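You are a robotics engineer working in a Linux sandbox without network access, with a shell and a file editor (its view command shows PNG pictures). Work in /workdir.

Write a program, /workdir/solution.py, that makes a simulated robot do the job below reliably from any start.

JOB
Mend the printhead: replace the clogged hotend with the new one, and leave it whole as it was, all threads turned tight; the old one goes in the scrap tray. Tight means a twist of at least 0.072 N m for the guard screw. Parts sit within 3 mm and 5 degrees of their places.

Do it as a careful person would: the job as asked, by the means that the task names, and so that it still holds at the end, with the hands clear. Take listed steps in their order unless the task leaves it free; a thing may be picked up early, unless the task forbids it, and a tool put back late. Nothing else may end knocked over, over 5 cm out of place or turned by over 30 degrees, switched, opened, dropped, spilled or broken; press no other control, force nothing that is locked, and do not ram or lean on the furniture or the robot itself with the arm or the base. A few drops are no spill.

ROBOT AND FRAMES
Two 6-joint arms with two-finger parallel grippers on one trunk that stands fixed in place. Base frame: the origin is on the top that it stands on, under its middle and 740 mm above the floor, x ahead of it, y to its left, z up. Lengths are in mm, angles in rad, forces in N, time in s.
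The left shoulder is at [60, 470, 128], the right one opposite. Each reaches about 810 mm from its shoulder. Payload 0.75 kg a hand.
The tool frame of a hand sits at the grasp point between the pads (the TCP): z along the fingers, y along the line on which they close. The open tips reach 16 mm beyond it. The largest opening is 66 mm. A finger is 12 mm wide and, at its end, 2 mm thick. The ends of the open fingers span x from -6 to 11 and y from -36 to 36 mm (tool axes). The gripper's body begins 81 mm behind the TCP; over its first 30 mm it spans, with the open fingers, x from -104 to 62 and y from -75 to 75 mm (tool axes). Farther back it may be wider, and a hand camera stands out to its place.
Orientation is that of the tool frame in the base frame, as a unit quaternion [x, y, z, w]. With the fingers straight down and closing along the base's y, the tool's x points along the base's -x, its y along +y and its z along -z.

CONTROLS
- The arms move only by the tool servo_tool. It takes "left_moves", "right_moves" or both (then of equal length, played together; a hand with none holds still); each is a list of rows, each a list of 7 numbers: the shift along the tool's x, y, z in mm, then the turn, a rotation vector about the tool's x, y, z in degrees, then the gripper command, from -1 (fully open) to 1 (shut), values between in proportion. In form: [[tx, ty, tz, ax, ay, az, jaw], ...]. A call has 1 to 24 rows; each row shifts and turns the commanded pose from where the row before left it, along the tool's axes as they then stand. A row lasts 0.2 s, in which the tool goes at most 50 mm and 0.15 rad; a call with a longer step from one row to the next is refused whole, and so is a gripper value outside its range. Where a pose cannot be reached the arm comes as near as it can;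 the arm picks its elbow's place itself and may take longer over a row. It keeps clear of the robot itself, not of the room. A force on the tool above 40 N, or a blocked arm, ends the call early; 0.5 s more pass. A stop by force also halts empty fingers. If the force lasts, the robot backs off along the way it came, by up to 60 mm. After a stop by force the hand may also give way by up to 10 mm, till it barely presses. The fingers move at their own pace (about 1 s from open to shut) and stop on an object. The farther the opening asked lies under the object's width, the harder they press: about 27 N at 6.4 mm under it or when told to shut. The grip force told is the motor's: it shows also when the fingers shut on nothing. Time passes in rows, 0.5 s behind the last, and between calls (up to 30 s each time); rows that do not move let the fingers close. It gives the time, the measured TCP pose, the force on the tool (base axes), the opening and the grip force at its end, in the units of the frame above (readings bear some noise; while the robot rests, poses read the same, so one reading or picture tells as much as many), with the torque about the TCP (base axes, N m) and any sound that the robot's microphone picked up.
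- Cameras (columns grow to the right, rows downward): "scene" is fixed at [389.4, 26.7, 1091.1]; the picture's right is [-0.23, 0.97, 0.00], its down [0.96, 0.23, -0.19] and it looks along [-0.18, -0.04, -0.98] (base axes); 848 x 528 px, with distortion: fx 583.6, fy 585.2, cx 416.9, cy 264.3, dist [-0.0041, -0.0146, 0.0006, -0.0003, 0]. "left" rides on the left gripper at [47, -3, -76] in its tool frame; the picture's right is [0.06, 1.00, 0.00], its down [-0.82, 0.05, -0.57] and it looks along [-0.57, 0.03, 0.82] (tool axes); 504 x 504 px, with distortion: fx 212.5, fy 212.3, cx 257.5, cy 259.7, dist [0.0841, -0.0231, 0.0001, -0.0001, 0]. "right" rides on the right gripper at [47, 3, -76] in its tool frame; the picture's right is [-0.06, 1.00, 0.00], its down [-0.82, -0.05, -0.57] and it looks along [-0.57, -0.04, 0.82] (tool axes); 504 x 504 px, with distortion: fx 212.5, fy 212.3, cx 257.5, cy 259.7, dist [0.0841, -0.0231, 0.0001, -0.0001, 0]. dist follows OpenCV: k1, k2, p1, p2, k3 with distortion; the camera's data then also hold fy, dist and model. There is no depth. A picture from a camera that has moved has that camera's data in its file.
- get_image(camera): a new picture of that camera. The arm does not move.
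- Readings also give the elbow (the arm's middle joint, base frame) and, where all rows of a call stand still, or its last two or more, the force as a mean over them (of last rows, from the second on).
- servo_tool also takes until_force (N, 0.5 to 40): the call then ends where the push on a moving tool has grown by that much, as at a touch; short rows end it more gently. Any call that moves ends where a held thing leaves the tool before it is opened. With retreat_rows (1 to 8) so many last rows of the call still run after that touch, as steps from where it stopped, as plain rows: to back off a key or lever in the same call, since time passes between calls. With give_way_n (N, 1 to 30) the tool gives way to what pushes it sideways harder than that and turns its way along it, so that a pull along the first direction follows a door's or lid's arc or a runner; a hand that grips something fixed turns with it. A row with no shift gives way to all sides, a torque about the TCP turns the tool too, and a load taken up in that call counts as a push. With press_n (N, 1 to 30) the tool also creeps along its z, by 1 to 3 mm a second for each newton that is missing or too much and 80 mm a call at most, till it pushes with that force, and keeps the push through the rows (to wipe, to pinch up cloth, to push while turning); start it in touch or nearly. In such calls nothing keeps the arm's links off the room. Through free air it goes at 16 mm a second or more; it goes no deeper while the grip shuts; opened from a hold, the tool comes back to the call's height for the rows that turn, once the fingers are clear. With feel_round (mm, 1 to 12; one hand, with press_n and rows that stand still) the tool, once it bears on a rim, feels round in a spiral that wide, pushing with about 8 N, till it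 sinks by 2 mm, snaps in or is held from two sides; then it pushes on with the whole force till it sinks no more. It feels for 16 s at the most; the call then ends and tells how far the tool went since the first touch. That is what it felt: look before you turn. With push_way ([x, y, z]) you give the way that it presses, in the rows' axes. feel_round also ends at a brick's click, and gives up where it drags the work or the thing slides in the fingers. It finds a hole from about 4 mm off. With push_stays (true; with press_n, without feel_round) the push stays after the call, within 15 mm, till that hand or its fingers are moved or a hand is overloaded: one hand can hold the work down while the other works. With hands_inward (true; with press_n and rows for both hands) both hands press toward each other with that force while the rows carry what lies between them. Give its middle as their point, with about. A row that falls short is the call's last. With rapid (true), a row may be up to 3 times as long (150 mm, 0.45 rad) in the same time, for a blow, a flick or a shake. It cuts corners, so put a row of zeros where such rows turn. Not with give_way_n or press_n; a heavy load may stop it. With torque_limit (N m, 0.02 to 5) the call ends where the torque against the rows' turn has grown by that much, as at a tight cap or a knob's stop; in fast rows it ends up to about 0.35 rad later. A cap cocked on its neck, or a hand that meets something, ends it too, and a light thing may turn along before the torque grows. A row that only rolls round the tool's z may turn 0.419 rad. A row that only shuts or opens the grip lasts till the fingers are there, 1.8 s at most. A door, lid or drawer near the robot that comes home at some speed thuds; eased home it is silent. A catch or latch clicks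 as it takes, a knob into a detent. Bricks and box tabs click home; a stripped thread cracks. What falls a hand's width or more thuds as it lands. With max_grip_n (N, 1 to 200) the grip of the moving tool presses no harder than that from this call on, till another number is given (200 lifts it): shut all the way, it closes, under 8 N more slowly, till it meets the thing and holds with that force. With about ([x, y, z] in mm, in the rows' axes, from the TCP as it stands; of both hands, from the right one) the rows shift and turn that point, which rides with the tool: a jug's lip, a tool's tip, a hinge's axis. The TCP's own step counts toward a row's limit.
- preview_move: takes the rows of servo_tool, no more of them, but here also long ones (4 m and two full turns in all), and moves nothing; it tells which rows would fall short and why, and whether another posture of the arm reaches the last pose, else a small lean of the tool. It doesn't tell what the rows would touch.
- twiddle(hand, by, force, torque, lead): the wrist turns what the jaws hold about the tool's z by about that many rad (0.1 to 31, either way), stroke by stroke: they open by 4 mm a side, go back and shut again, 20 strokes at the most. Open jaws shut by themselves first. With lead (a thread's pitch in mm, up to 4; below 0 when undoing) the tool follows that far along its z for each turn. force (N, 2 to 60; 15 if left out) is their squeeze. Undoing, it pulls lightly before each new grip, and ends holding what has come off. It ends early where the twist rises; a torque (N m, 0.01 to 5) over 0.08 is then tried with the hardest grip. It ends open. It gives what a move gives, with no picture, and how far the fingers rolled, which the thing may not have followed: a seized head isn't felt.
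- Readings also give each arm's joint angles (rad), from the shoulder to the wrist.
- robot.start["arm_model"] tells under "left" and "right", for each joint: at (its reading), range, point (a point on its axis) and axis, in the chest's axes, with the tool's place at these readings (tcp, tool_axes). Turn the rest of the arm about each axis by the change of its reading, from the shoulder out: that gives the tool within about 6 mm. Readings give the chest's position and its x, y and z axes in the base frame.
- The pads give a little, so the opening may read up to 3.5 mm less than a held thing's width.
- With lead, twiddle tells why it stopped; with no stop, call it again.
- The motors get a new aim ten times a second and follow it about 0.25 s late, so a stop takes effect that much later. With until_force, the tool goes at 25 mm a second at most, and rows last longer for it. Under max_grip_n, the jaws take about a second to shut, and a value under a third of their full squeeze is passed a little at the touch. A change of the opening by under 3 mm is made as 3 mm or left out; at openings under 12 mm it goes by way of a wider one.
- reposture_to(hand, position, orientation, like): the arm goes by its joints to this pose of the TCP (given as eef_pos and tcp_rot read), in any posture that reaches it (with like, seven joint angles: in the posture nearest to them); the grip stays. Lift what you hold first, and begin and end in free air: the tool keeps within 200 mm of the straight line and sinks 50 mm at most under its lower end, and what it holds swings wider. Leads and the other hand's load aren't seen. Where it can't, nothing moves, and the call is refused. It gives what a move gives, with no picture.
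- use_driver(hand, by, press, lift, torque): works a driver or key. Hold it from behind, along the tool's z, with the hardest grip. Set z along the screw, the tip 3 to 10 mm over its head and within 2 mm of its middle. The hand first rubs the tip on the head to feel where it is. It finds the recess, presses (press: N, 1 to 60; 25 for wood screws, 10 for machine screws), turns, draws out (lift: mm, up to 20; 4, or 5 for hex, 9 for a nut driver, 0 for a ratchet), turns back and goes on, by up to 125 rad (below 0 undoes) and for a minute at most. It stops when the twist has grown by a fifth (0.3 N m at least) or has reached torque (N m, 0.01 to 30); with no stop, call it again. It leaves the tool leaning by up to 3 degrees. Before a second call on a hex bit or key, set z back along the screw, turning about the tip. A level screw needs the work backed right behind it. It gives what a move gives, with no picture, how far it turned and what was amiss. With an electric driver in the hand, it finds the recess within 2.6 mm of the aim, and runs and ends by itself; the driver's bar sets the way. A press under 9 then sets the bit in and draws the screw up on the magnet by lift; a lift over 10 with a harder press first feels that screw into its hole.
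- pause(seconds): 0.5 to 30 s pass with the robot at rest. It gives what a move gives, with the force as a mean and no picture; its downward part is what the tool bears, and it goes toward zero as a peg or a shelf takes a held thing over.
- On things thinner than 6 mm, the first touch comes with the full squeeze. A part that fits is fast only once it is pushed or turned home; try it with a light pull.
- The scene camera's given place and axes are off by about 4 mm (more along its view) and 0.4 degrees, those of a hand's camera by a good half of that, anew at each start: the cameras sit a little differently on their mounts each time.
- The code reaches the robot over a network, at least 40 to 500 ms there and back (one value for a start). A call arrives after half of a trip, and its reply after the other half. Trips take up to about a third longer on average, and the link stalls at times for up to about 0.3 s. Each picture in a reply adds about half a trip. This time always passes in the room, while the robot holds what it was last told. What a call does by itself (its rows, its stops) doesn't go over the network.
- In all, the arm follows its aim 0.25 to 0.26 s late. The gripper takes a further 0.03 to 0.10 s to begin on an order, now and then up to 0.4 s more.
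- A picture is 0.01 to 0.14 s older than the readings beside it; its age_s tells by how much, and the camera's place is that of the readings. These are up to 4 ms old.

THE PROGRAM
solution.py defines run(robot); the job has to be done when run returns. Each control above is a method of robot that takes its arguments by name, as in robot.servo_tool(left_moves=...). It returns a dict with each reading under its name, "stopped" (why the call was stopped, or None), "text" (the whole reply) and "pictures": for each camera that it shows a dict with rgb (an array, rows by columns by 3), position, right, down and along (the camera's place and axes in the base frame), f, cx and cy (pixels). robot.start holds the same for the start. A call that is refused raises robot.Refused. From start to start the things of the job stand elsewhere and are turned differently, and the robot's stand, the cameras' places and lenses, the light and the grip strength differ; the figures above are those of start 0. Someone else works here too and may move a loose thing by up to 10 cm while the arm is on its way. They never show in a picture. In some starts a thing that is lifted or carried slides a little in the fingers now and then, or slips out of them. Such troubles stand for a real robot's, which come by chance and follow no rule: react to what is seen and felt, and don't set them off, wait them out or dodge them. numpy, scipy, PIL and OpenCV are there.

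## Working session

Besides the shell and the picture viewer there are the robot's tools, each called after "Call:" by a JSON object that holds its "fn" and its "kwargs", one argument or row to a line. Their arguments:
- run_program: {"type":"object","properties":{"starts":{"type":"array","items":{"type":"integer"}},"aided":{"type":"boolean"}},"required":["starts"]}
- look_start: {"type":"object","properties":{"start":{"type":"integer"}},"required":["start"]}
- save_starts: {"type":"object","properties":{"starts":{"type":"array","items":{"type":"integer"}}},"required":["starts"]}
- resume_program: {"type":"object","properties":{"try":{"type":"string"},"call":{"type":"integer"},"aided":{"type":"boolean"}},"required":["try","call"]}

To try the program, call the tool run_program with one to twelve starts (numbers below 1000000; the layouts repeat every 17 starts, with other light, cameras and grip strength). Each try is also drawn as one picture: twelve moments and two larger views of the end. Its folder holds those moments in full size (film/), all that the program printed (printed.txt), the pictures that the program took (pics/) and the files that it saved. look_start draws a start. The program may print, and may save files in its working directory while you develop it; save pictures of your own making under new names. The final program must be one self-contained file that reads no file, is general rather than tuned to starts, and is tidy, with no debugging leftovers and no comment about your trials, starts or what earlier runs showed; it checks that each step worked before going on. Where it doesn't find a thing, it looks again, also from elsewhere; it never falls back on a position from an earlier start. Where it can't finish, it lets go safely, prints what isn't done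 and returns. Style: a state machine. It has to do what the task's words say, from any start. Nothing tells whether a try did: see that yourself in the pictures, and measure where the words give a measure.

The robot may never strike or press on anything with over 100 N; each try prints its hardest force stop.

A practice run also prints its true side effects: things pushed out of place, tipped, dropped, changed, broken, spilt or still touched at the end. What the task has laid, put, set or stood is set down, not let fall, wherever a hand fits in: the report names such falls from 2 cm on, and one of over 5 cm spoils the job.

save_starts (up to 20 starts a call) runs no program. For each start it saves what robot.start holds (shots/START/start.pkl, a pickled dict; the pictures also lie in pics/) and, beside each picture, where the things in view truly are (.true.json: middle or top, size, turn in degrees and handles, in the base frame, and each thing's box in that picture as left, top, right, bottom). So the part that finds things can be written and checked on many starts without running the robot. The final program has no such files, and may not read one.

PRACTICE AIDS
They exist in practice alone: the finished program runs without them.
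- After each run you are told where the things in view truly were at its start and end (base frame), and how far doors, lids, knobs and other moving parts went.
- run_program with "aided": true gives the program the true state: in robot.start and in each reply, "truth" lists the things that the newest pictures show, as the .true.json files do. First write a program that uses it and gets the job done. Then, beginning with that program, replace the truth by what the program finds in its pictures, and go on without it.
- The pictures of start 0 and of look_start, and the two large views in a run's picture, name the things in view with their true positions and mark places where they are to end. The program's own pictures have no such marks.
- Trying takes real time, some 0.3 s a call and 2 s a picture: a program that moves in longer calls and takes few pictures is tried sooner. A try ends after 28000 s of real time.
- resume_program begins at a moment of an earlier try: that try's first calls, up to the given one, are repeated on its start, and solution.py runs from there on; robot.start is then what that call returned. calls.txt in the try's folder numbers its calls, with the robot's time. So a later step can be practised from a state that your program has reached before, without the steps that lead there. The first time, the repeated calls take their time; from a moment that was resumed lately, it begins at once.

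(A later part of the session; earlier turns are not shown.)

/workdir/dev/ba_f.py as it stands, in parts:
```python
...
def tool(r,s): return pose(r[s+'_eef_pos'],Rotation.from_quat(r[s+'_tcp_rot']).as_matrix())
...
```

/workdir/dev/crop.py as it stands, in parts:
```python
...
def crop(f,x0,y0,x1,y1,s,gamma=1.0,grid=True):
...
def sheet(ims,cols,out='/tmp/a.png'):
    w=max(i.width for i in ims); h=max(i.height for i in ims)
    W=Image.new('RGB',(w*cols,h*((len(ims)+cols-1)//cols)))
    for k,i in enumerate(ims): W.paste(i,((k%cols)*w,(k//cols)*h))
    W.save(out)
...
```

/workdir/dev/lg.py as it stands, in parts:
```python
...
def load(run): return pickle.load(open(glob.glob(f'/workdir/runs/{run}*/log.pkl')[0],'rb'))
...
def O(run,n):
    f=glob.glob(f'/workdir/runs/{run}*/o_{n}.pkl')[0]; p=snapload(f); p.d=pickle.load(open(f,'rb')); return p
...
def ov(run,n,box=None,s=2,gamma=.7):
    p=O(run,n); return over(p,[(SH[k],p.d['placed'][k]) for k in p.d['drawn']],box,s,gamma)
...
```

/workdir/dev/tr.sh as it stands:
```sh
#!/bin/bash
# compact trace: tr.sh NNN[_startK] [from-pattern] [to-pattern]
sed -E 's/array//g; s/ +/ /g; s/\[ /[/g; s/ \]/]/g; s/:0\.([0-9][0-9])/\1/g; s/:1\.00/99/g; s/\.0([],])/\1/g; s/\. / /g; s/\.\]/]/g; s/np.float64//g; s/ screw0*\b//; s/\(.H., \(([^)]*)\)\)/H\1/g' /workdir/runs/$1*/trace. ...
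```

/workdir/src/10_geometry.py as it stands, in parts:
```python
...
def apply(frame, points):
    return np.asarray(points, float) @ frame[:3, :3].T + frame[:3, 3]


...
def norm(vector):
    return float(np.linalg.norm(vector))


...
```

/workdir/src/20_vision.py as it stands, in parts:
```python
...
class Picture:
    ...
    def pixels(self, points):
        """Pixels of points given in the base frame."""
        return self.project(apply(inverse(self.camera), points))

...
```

```bash
cd /workdir && cat > /tmp/h.py <<'E'
import sys,re; sys.path.insert(0,'/workdir/dev')
from lg import *
ims=[]
for n in (15,18,20,23):
    p=O('066_start4',n); print(n,p.camera[:3,3].round(),p.tool[:3,3].round(),p.tool[:3,2].round(2),norm(p.camera[:3,3]-p.d['placed']['printhead'][:3,3]), p.pixels(p.d['placed']['printhead'][None,:3,3]))
    ims.append(crop(p.d['rgb'],0,0,504,504,.7,.8,False))
for n in (258,269):
    p=O('066_start0',n); q=p.pixels(apply(p.d['placed']['clogged hotend'],(-30,0,23))[None])[0].astype(int); ims.append(ov('066_start0',n,(q[0]-58,q[1]-58,q[0]+58,q[1]+58),3))
sheet(ims,3)
E
python3 /tmp/h.py; dev/tr.sh 066_start5 "=== unscrew" "=== recover" | cut -c1-200
```

```text
15 [  6. 465. 427.] [ 31. 407. 360.] [-0.18 -0.36 -0.92] 519.2017826756162 [[256.72 211.42]]
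18 [ 24. 474. 409.] [  2. 433. 330.] [-0.71 -0.29 -0.64] 507.48104998033637 [[216.14 327.23]]
20 [ 43. 501. 377.] [  6. 469. 299.] [-0.79 -0.05 -0.61] 496.67803075509215 [[208.71 380.15]]
23 [ 83. 649. 399.] [ 38. 663. 320.] [-0.71  0.5  -0.5 ] 615.5761574425692 [[ 62.38 624.12]]
=== unscrew call 33 t=61
[33] t=61 > work_screws 
=== take_driver call 33 t=61
[33] ## Trouble: the right hand has no clear way
=== recover call 33 t=61
=== unscrew call 42 t=70
[42] t=70 > work_screws 
=== take_driver call 42 t=70
[42] ## Trouble: the right hand has no clear way
=== recover call 42 t=70
=== unscrew call 51 t=79
[51] t=79 > work_screws 
=== take_driver call 51 t=79
[51] ## Trouble: the right hand has no clear way
=== recover call 51 t=79
=== unscrew call 60 t=88
[60] t=88 > work_screws 
=== take_driver call 60 t=88
[60] ## Trouble: the right hand has no clear way
=== recover call 60 t=88
=== unscrew call 69 t=97
[69] t=97 > work_screws 
=== take_driver call 69 t=97
[69] ## Trouble: the right hand has no clear way
=== recover call 69 t=97
=== unscrew call 78 t=106
[78] t=106 > work_screws 
=== take_driver call 78 t=106
[78] ## Trouble: the right hand has no clear way
=== recover call 78 t=106
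```

```bash
cd /workdir && cat > /tmp/h.py <<'E'
import sys,re; sys.path.insert(0,'/workdir/dev')
from lg import *
s=pickle.load(open('/workdir/runs/066_start4/start.pkl','rb')); print(s['left_eef_pos'],s['left_joint angles'],s['right_eef_pos'],s['right_joint angles'], s['arm_model']['left']['range'])
for n,k,kw,r in load('066_start4')[:24]:
    if k!='get_image' and 'left_moves' in kw: print(n,len(kw['left_moves']),r['left_eef_pos'],r['left_joint angles'],r['stopped'])
import subprocess
print(open('/workdir/runs/066_start4/calls.txt').read()[:600])
for k in range(17):
    s=pickle.load(open(f'/workdir/shots/{k}/start.pkl','rb')); print(k,np.round(s['left_eef_pos']),np.round(s['left_joint angles'],1),np.round(s['right_eef_pos']),np.round(s['right_joint angles'],1))
E
python3 /tmp/h.py | cut -c1-190
```

```text
[237.3, 345.3, 254.9] [0.613, -0.456, 0.0, 1.923, 0.0, 1.691, 0.611] [394.7, -470.4, 201.9] [0.0, -0.065, 0.0, 1.735, -0.002, 1.492, -0.005] [[-3.05433, 3.05433], [-1.81514, 1.22173], [0.0, 
1 16 [137.0, 415.1, 361.7] [0.606, -1.11, 0.0, 1.92, 0.007, 1.689, 0.609] None
2 24 [72.0, 487.6, 354.3] [2.079, -1.234, 0.0, 1.799, -0.012, 2.157, 1.564] None
3 19 [73.6, 486.9, 354.3] [2.11, -1.236, 0.0, 1.799, -0.017, 2.155, 1.583] None
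10 24 [46.7, 400.1, 362.1] [3.026, -1.038, 0.0, 1.813, -0.408, 2.115, 2.14] None
11 5 [33.5, 403.7, 361.9] [2.583, -1.019, 0.0, 1.819, -0.232, 1.983, 1.782] None
13 24 [32.2, 404.0, 361.1] [2.52, -1.021, 0.0, 1.822, -0.204, 1.967, 1.735] None
14 15 [30.5, 407.2, 359.9] [2.185, -1.026, 0.0, 1.827, -0.065, 1.934, 1.473] None
16 24 [52.8, 492.2, 308.8] [1.543, -1.262, 0.0, 1.977, 0.042, 2.18, 0.96] None
17 11 [1.3, 433.5, 329.9] [2.894, -1.41, 0.0, 2.143, -0.105, 1.538, 2.585] None
19 21 [5.9, 468.7, 298.6] [3.053, -1.559, 0.0, 2.264, 0.019, 1.517, 2.473] None
21 24 [-9.4, 467.1, 317.4] [3.061, -1.529, 0.0, 2.251, 0.014, 1.419, 2.473] None
22 7 [37.3, 662.6, 319.7] [2.482, -1.658, 0.0, 2.197, 1.056, 1.871, 2.299] None
24 1 [38.5, 664.2, 320.3] [2.482, -1.66, 0.0, 2.196, 1.065, 1.874, 2.302] None
1 3.8 s servo_tool
2 8.1 s servo_tool
3 8.9 s servo_tool
4 12.1 s servo_tool
5 15.8 s servo_tool
6 15.8 s get_image
7 17.7 s get_image
8 17.9 s get_image
9 18.1 s get_image
10 26.1 s servo_tool
11 27.5 s servo_tool
12 27.6 s get_image
13 28.6 s servo_tool
14 29.8 s servo_tool
15 29.9 s get_image
16 31.7 s servo_tool
17 34.5 s servo_tool
18 34.6 s get_image
19 36.1 s servo_tool
20 36.2 s get_image
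21 37.3 s servo_tool
22 39.4 s servo_tool
23 39.4 s get_image
24 40.3 s servo_tool
25 41.1 s servo_tool
26 42.1 s servo_tool
27 43.1 s servo_tool
28 44.0 s servo_tool
29 46.9 s servo_tool
30 47.0 s ge
0 [394. 470. 202.] [ 0.  -0.1  0.   1.7  0.   1.5  0. ] [ 314. -400.  327.] [ 0.3 -0.3  0.   1.5  0.   1.9  0.3]
1 [356. 218. 221.] [0.7 0.1 0.  1.4 0.  1.6 0.7] [ 335. -106.  241.] [0.9 0.4 0.  1.  0.  1.8 0.9]
2 [332. 120. 255.] [0.9 0.3 0.  1.  0.  1.8 0.9] [ 317. -157.  275.] [0.9 0.2 0.  1.2 0.  1.8 0.9]
3 [288.   0. 219.] [1.1 0.8 0.  0.4 0.  2.  1.1] [ 307. -285.  331.] [ 0.6 -0.1  0.   1.3  0.   1.9  0.6]
4 [237. 345. 255.] [ 0.6 -0.5  0.   1.9  0.   1.7  0.6] [ 395. -470.  202.] [ 0.  -0.1  0.   1.7 -0.   1.5 -0. ]
5 [341.  92. 220.] [0.9 0.4 0.  1.  0.  1.7 0.9] [ 363. -204.  221.] [0.7 0.2 0.  1.4 0.  1.6 0.7]
6 [337. 108. 265.] [0.9 0.4 0.  0.9 0.  1.9 0.9] [ 323. -142.  257.] [0.9 0.2 0.  1.2 0.  1.8 0.9]
7 [332. 120. 221.] [0.9 0.3 0.  1.2 0.  1.7 0.9] [ 333. -120.  220.] [0.9 0.3 0.  1.2 0.  1.7 0.9]
8 [398. 360. 250.] [0.3 0.  0.  1.5 0.  1.7 0.3] [ 395. -470.  202.] [ 0.  -0.1  0.   1.7  0.   1.5 -0. ]
9 [320. 151. 221.] [0.9 0.2 0.  1.3 0.  1.6 0.9] [ 268. -104.  279.] [1.1 0.3 0.  1.  0.  1.8 1. ]
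10 [316. 158. 221.] [0.9 0.2 0.  1.4 0.  1.6 0.9] [ 317. -153.  221.] [0.9 0.2 0.  1.4 0.  1.6 0.9]
11 [326. 135. 220.] [0.9 0.3 0.  1.3 0.  1.6 0.9] [ 333. -112.  220.] [0.9 0.3 0.  1.1 0.  1.7 0.9]
12 [289. 205. 285.] [ 0.9 -0.   0.   1.4  0.   1.8  0.9] [286. -21. 220.] [1.1 0.6 0.  0.7 0.  1.8 1.1]
13 [329. 127. 221.] [0.9 0.3 0.  1.2 0.  1.7 0.9] [ 334. -110.  220.] [0.9 0.3 0.  1.1 0.  1.7 0.9]
14 [334. 116. 220.] [0.9 0.3 0.  1.2 0.  1.7 0.9] [ 307. -174.  245.] [0.9 0.1 0.  1.4 0.  1.7 0.9]
15 [339.  97. 245.] [0.9 0.4 0.  0.9 0.  1.8 0.9] [ 314. -162.  272.] [0.9 0.2 0.  1.2 0.  1.8 0.9]
16 [320. 334. 267.] [ 0.5 -0.2  0.   1.7  0.   1.7  0.5] [ 395. -469.  202.] [ 0.  -0.1  0.   1.7 -0.   1.5  0. ]
```

View /tmp/a.png

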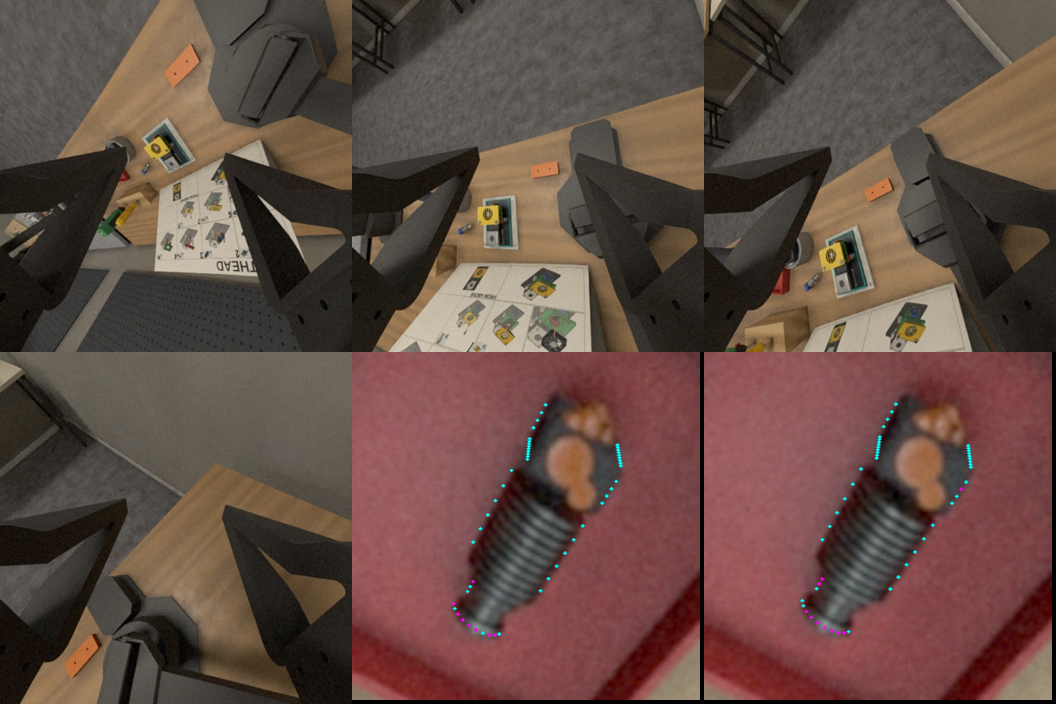

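```bash
cd /workdir && cat src/20_vision.py
```

```text
# --------------------------------------------------------------------------- pictures and outlines
# A colour is a weighting of log(r, g, b) that is higher on a thing than around it, so that
# neither the light's strength nor its cast matters.

TEAL = (-1.0, 0.5, 0.5)
YELLOW = (0.7, 0.3, -1.0)
GREEN = (-0.6, 1.0, -0.4)
RED = (1.0, -0.7, -0.3)
BLUE = (-0.7, -0.3, 1.0)
PURE_BLUE = (-0.2, -0.8, 1.0)
ORANGE = (1.0, -0.4, -0.6)
PALE = (-0.7, 0.0, 1.0)
WHITE = (-0.2, 0.3, 0.9)
STEEL = (-0.7, -0.3, 1.0)
DARK = (-0.33, -0.33, -0.33)
BRIGHT = (0.33, 0.33, 0.33)
ANY = (0.0, 0.0, 0.0)


def sample(image, pixels):
    """The image's values at sub-pixel places."""
    shape = pixels.shape[:-1]
    grid = pixels.reshape(shape[0], -1, 2).astype(np.float32)
    values = cv2.remap(image, grid[..., 0], grid[..., 1], cv2.INTER_LINEAR, borderMode=cv2.BORDER_REPLICATE)
    return values.reshape(shape + image.shape[2:])


class Picture:
    """A picture with its lens, the camera's pose as best known, and the part that fingers hide."""

    def __init__(self, data):
        self.rgb = np.asarray(data["rgb"], np.float32)[..., :3]
        self.log = np.log(cv2.GaussianBlur(self.rgb, (0, 0), 0.8) + 8)
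        axes = np.column_stack([data["right"], data["down"], data["along"]])
        self.camera = pose(data["position"], Rotation.from_matrix(axes).as_matrix())
        self.focal = np.array([data["f"], data.get("fy", data["f"])], float)
        self.centre = np.array([data["cx"], data["cy"]], float)
        self.dist = np.array(data.get("dist", np.zeros(5)), float)
        self.clear = np.zeros(self.rgb.shape[:2], np.float32)
        self.clear[3:-3, 3:-3] = 1

    def project(self, points):
        """Pixels of points given in the camera's frame."""
        plane = points[..., :2] / np.maximum(points[..., 2:], 1e-3)
        x, y = plane[..., 0], plane[..., 1]
        r2 = np.minimum(x * x + y * y, 3.2)
        k1, k2, p1, p2, k3 = self.dist
        gain = 1 + r2 * (k1 + r2 * (k2 + r2 * k3))
        bent = [x * gain + 2 * p1 * x * y + p2 * (r2 + 2 * x * x), y * gain + p1 * (r2 + 2 * y * y) + 2 * p2 * x * y]
        return np.clip(np.stack(bent, -1) * self.focal + self.centre, -5000, 5000)

    def pixels(self, points):
        """Pixels of points given in the base frame."""
        return self.project(apply(inverse(self.camera), points))

    def rays(self, pixels):
        """Unit rays, in the base frame, through pixels."""
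        lens = np.array([[self.focal[0], 0, self.centre[0]], [0, self.focal[1], self.centre[1]], [0, 0, 1]])
        plane = cv2.undistortPoints(np.asarray(pixels, float).reshape(-1, 1, 2), lens, self.dist).reshape(-1, 2)
        return unit(np.c_[plane, np.ones(len(plane))]) @ self.camera[:3, :3].T

    def on_level(self, pixels, height):
        """Where the rays through pixels meet a level plane."""
        rays = self.rays(pixels)
        return self.camera[:3, 3] + rays * ((height - self.camera[2, 3]) / np.minimum(rays[:, 2:], -0.02))

    def shows(self, points):
        """Which points of the base frame lie in the picture, clear of the fingers."""
        return sample(self.clear, self.pixels(points)) > 0.99


def grid(*axes):
    return np.stack(np.meshgrid(*axes, indexing="ij"), -1).reshape(-1, len(axes))


def rectangle(x0, x1, y0, y1, step=5.0, margin=3.0):
    """Points round a rectangle, with their outward directions."""
    xs = np.linspace(x0 + margin, x1 - margin, max(2, int((x1 - x0 - 2 * margin) / step) + 1))
    ys = np.linspace(y0 + margin, y1 - margin, max(2, int((y1 - y0 - 2 * margin) / step) + 1))
    return np.array([(x1, y, 1, 0) for y in ys] + [(x0, y, -1, 0) for y in ys]
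                    + [(x, y1, 0, 1) for x in xs] + [(x, y0, 0, -1) for x in xs], float)


def circle(x, y, radius, count=12):
    angles = (np.arange(count) + 0.5) * 2 * np.pi / count
    out = np.c_[np.cos(angles), np.sin(angles)]
    return np.c_[out * radius + (x, y), out]


def hole(ring):
    return ring * (1, 1, -1, -1)


def edges(points, outward, along, colour):
    """Rows of edge samples: point, direction off the thing, direction along the edge, colour."""
    return np.hstack([np.broadcast_to(part, np.shape(points)) for part in (points, outward, along, colour)])


def outline(ring, low, high, eye, colour):
    """The outline of an upright prism as seen from eye; a foot or top given as None is left out."""
    facing = ((eye[:2] - ring[:, :2]) * ring[:, 2:]).sum(1) > 0
    height = np.where(facing, np.nan if low is None else low, np.nan if high is None else high)
    ring, height = ring[~np.isnan(height)], height[~np.isnan(height)]
    outward = np.c_[ring[:, 2:], np.zeros(len(ring))]
    return edges(np.c_[ring[:, :2], height], outward, np.cross(outward, Z), colour)


def silhouette(box, radius, eye, colour, step=4.0):
    """The outline, as seen from eye, of a box (x0, x1, y0, y1, z0, z1) whose edges are rounded."""
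    core = np.reshape(box, (3, 2)) + (radius, -radius)
    rows = [np.zeros((0, 12))]
    for run, first, second in ((0, 1, 2), (1, 2, 0), (2, 0, 1)):
        low, high = core[run]
        count = int((high - low) / step)
        for a, b in ((0, 0), (0, 1), (1, 0), (1, 1)):
            out_a, out_b = np.eye(3)[first] * (2 * a - 1), np.eye(3)[second] * (2 * b - 1)
            points = np.zeros((count, 3))
            points[:, run] = low + (np.arange(count) + 0.5) * (high - low) / max(count, 1)
            points[:, first], points[:, second] = core[first, a], core[second, b]
            normal = unit(np.cross(np.eye(3)[run], points - eye))
            normal *= np.where(normal @ (out_a + out_b) < 0, -1, 1)[:, None]
            on_rim = (normal @ out_a > -0.03) & (normal @ out_b > -0.03)
            rows.append(edges(points + radius * normal, normal, np.eye(3)[run], colour)[on_rim])
    return np.vstack(rows)


def cylinder(start, end, radius, eye, colour, step=3.0):
    """The two long sides of a rod's outline, as seen from eye."""
    way = np.subtract(end, start)
    points = np.linspace(start, end, max(2, int(norm(way) / step) + 1))
    side = unit(np.cross(way, points - eye))
    return np.vstack([edges(points + sign * radius * side, sign * side, unit(way), colour) for sign in (1, -1)])


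class Shape:
    """A thing's look and bulk.

    edges(eye) gives its edge samples and boxes (x0, x1, y0, y1, z0, z1) its bulk. A search starts where
    its mark, a point, has the tint, and goes in steps of grain. skin lists (point, colour, least): there
    the thing has at least so much more of that colour than the table.
    """

    def __init__(self, edges_from, boxes=(), mark=(0, 0, 0), tint=BRIGHT, grain=4.0, skin=()):
        self.edges, self.skin = edges_from, skin
        self.boxes = np.array(boxes, float).reshape(-1, 3, 2)
        self.mark, self.tint, self.grain = np.array(mark, float), tint, grain
        self.points = np.vstack([np.zeros((0, 3))] + [grid(*(np.linspace(a, b, int((b - a) / 19) + 2) for a, b in box))
                                                      for box in self.boxes])

    def hides(self, points, eye):
        if not len(self.boxes):
            return np.zeros(len(points), bool)
        way = unit(eye - points)
        way[np.abs(way) < 1e-6] = 1e-6
        cuts = (self.boxes[:, None] - points[None, :, :, None]) / way[None, :, :, None]
        enter, leave = cuts.min(3).max(2), cuts.max(3).min(2)
        return ((enter < leave) & (leave > 5.5) & (enter < np.linalg.norm(eye - points, axis=1))).any(0)

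    def own_edges(self, eye):
        rows = np.vstack([np.zeros((0, 12))] + self.edges(eye))
        return rows[~self.hides(rows[:, :3], eye)]

    def distance(self, points):
        """How far points lie from the bulk; below 0 inside it."""
        beyond = np.maximum(self.boxes[:, None, :, 0] - points, points - self.boxes[:, None, :, 1])
        return (np.linalg.norm(np.maximum(beyond, 0), axis=2) + np.minimum(beyond.max(2), 0)).min(0)


def visible_edges(picture, placed, blockers=()):
    """For (shape, pose in the camera's frame) pairs: the edge samples of each that the picture can show."""
    everything = [*placed, *blockers]
    eyes = [inverse(frame)[:3, 3] for _, frame in everything]
    found = []
    for index, (shape, frame) in enumerate(placed):
        rows = shape.own_edges(eyes[index])
        if len(rows):
            points = apply(frame, rows[:, :3])
            shown = (sample(picture.clear, picture.project(points)) > 0.99) & (points[:, 2] > 10)
            for other, (other_shape, other_frame) in enumerate(everything):
                if other != index:
                    shown &= ~other_shape.hides(apply(inverse(other_frame), points), eyes[other])
            rows = rows[shown]
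        found.append(rows)
    return found


def find_steps(picture, frame, rows, reach):
    """Looks across each edge sample for its step of colour: gives places, normals and the steps' heights."""
    spot = picture.project(apply(frame, rows[:, :3]))
    along = unit(picture.project(apply(frame, rows[:, :3] + 0.1 * rows[:, 6:9])) - spot)
    outward = picture.project(apply(frame, rows[:, :3] + 0.1 * rows[:, 3:6])) - spot
    normal = along[:, ::-1] * (-1, 1)
    normal *= np.where((normal * outward).sum(1, keepdims=True) < 0, -1, 1)
    offsets = np.arange(-reach - 2, reach + 2.01, 0.5)
    across = spot[:, None] + normal[:, None] * offsets[:, None]
    profile = sum(sample(picture.rgb, across + along[:, None] * k) for k in (-1, 0, 1)) / 3
    change = np.log((profile[:, 1:-7] + 8) / (profile[:, 7:-1] + 8))
    steps = np.where(rows[:, 9:].any(1, keepdims=True), (change * rows[:, None, 9:]).sum(2), np.abs(change).mean(2))
    every = np.arange(len(rows))
    best = (np.minimum(steps, 0.35) + 0.2 * steps - 0.06 * (offsets[4:-4] / reach) ** 2).argmax(1)
    height = steps[every, best]
    best += 4
    blend = (profile * unit(profile[every, best - 3] - profile[every, best + 3])[:, None]).sum(2)
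    slope = blend[:, :-2] - blend[:, 2:]
    near = np.clip(best[:, None] - 1 + np.arange(-2, 3), 1, slope.shape[1] - 2)
    peak = near[every, slope[every[:, None], near].argmax(1)]
    before, at, after = (slope[every, peak + k] for k in (-1, 0, 1))
    offset = offsets[peak + 1] + 0.5 * np.clip(0.5 * (before - after) / np.minimum(before - 2 * at + after, -1e-3), -1, 1)
    return spot + normal * offset[:, None], normal, height


class Fit:
    """Fits the unknowns of a scene to a picture's edges.

    scene(x) lists (shape, pose in the camera's frame); x is expected within sigma of zero.
    Afterwards shown and hits count, for each shape, the edge samples that are in view and that match;
    firm counts the faint ones among these for less.
    """

    def __init__(self, picture, scene, sigma, reaches=(5, 3, 2, 1.5), start=None, blockers=()):
        self.sigma, self.blockers = np.asarray(sigma, float), blockers
        self.x = np.zeros(len(sigma)) if start is None else np.array(start, float)
        for reach in reaches:
            self.refine(picture, scene, reach)
        self.share = self.hits / np.maximum(self.shown, 1)
        self.spread = np.sqrt(np.diag(self.covariance))

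    def refine(self, picture, scene, reach):
        placed = scene(self.x)
        groups = visible_edges(picture, placed, self.blockers)
        self.shown = np.array([len(rows) for rows in groups])
        self.hits = self.firm = np.zeros(len(groups))
        self.covariance = np.diag(self.sigma ** 2)
        matches, heights = [], []
        for index, rows in enumerate(groups):
            if len(rows):
                spot, normal, height = find_steps(picture, placed[index][1], rows, reach)
                found = height > 0.12
                if found.any():
                    matches.append((index, rows[found, :3], spot[found], normal[found]))
                    heights.append(height[found])
        if not matches:
            return

        def misses(x):
            frames = scene(x)
            return np.concatenate([((picture.project(apply(frames[index][1], points)) - spot) * normal).sum(1)
                                   for index, points, spot, normal in matches])

        miss = misses(self.x)
        nudges = np.diag(self.sigma * 1e-3)
        slopes = np.column_stack([misses(self.x + nudge) - miss for nudge in nudges]) * 1e3
        change, left = np.zeros(len(self.x)), miss
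        for scale in np.geomspace(reach, max(0.35, reach / 6), 8):
            weight = 1 / (1 + (left / scale) ** 2) ** 2 / 0.6 ** 2
            information = slopes.T @ (slopes * weight[:, None]) + np.eye(len(self.x))
            change = -np.linalg.solve(information, slopes.T @ (weight * miss) + self.x / self.sigma)
            left = miss + slopes @ change
        self.x = self.x + change * self.sigma
        self.covariance = np.linalg.inv(information) * np.outer(self.sigma, self.sigma)
        owner = np.concatenate([np.full(len(points), index) for index, points, _, _ in matches])
        close = np.abs(left) < 0.8
        self.hits = np.bincount(owner[close], minlength=len(groups))
        self.firm = np.bincount(owner[close], np.minimum(np.concatenate(heights)[close] / 0.45, 1), len(groups))


def contrast(picture, shape, frames, width):
    """How well the shape's colours stand out at each of some like poses (given in the camera's frame)."""
    frames = np.asarray(frames)
    rows = shape.own_edges(inverse(frames[0])[:3, 3])
    rows = rows[::1 + len(rows) // 120]
    turns, places = frames[:, :3, :3].transpose(0, 2, 1), frames[:, None, :3, 3]
    inner = picture.project((rows[:, :3] - width * rows[:, 3:6]) @ turns + places)
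    outer = picture.project((rows[:, :3] + width * rows[:, 3:6]) @ turns + places)
    step = ((sample(picture.log, inner) - sample(picture.log, outer)) * rows[:, 9:]).sum(2)
    return (np.clip(step, -0.15, 0.4) * sample(picture.clear, inner) * sample(picture.clear, outer)).mean(1)


def scatter(picture, shape, frame_at, width):
    """Of the poses frame_at(x), x being six unknowns of about 1, the one where the shape stands out best."""
    dice, best = np.random.default_rng(0), np.zeros(6)
    for spread in (1.3, 0.5, 0.17):
        tries = best + spread * np.vstack([np.zeros(6), dice.normal(size=(1200, 6))])
        scores = contrast(picture, shape, [frame_at(x) for x in tries], np.clip(width * spread, 1.3, 1.3 * shape.grain))
        best = tries[(scores - 0.0015 * (tries ** 2).sum(1)).argmax()]
    return best


def search(picture, shape, height=0.0, middle=(150, 0), span=(400, 480), blockers=()):
    """Looks for a thing that stands level within span of middle, and not behind the blockers (shape, pose).

    Gives (how sure, pose) pairs, the surest first.
    """
    xs, ys = (np.arange(-half, half, shape.grain) + at for at, half in zip(middle, span))
    cells = grid(xs, ys, [shape.mark[2] + height]).reshape(len(xs), len(ys), 3)
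    to_camera = inverse(picture.camera)
    shown = picture.shows(cells) & (apply(to_camera, cells)[..., 2] > 30)
    if not shown.any():
        return []
    colours = sample(picture.log, picture.pixels(cells))
    warmth = colours @ ORANGE
    ground = np.median(colours[shown & (warmth >= np.median(warmth[shown]))], axis=0)
    tint = np.where(shown, (colours - ground) @ shape.tint, 0)
    for blocker, frame in blockers:
        tinted, into = tint > 0.1, inverse(frame)
        tint[tinted] *= ~blocker.hides(apply(into, cells[tinted]), apply(into, picture.camera[:3, 3]))
    marked = cv2.dilate(np.uint8(tint > np.clip(0.45 * tint.max(), 0.12, 0.5)), np.ones((3, 3), np.uint8))
    patches = cv2.connectedComponents(marked)[1]
    radius = np.abs(shape.boxes[:, :2] - shape.mark[:2, None]).max()

    def skin_match(frames):
        """For each pose, how well the skin's colours are where they belong, from 0 to 1."""
        if not shape.skin:
            return np.ones(len(frames))
        points, wanted, least = map(np.array, zip(*shape.skin))
        points = points @ frames[:, :3, :3].transpose(0, 2, 1) + frames[:, None, :3, 3]
        more = ((sample(picture.log, picture.pixels(points)) - ground) * wanted).sum(2)
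        return (np.clip(more / least, 0, 1) * picture.shows(points)).mean(1) ** 2

    guesses = []
    for patch in np.argsort(-np.bincount(patches.ravel(), np.maximum(tint, 0).ravel() ** 2)[1:])[:14] + 1:
        places = cells[patches == patch] * (1, 1, 0)
        places = places[np.argsort(-tint[patches == patch])[:700]]
        width = max(0.8 * shape.grain, 1.5 * norm(places.mean(0) - picture.camera[:3, 3]) / picture.focal[0])
        for yaw in np.linspace(0, 2 * np.pi, 4 * int(1.2 * radius / shape.grain + 1), endpoint=False):
            frames = np.tile(flat(0, 0, yaw, height) @ shift(*-shape.mark[:2]), (len(places), 1, 1))
            frames[:, :3, 3] += places
            scores = contrast(picture, shape, to_camera @ frames, width) * skin_match(frames)
            guesses.append((scores.max(), frames[scores.argmax()]))
    found = []
    for _, frame in sorted(guesses, key=lambda guess: -guess[0])[:8]:
        def at(x):
            return frame @ about(shape.mark, from_twist(x))

        reach = max(3.0, 1.3 * shape.grain * picture.focal[0] / norm(frame[:3, 3] - picture.camera[:3, 3]))
        sigma = [shape.grain, shape.grain, 1.5, 0.02, 0.02, shape.grain / radius]
        fit = Fit(picture, lambda x: [(shape, to_camera @ at(x))], sigma, np.geomspace(reach, 1.5, 4))
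        whole = len(shape.own_edges(apply(inverse(frame), picture.camera[:3, 3])))
        found.append((fit.firm[0] / max(fit.shown[0], 0.6 * whole, 1) * skin_match(at(fit.x)[None])[0], at(fit.x)))
    return sorted(found, key=lambda pair: -pair[0])
```

```bash
cd /workdir && wc -l src/*.py && ls dev
```

```text
    97 src/10_geometry.py
   342 src/20_vision.py
   165 src/30_shapes.py
   290 src/40_arm.py
   294 src/50_bench.py
   857 src/60_job.py
  2045 total
ba0.py
ba_f.py
base0.py
crop.py
dbg.py
dims.py
e1.py
e10.py
e11.py
e12.py
e13.py
e14.py
e15.py
e16.py
e17.py
e18.py
e19.py
e2.py
e20.py
e21.py
e22.py
e23.py
e24.py
e25.py
e26.py
e27.py
e28.py
e29.py
e3.py
e30.py
e31.py
e32.py
e33.py
e34.py
e35.py
e36.py
e37.py
e38.py
e39.py
e4.py
e5.py
e6.py
e7.py
e8.py
e9.py
ed.py
f_hot.py
harness.py
hs.py
ik.py
kin.py
lay.py
lg.py
mk.sh
old
plot.py
sn.py
srch.py
st.sh
tr.sh
vis0.py
x.py
```

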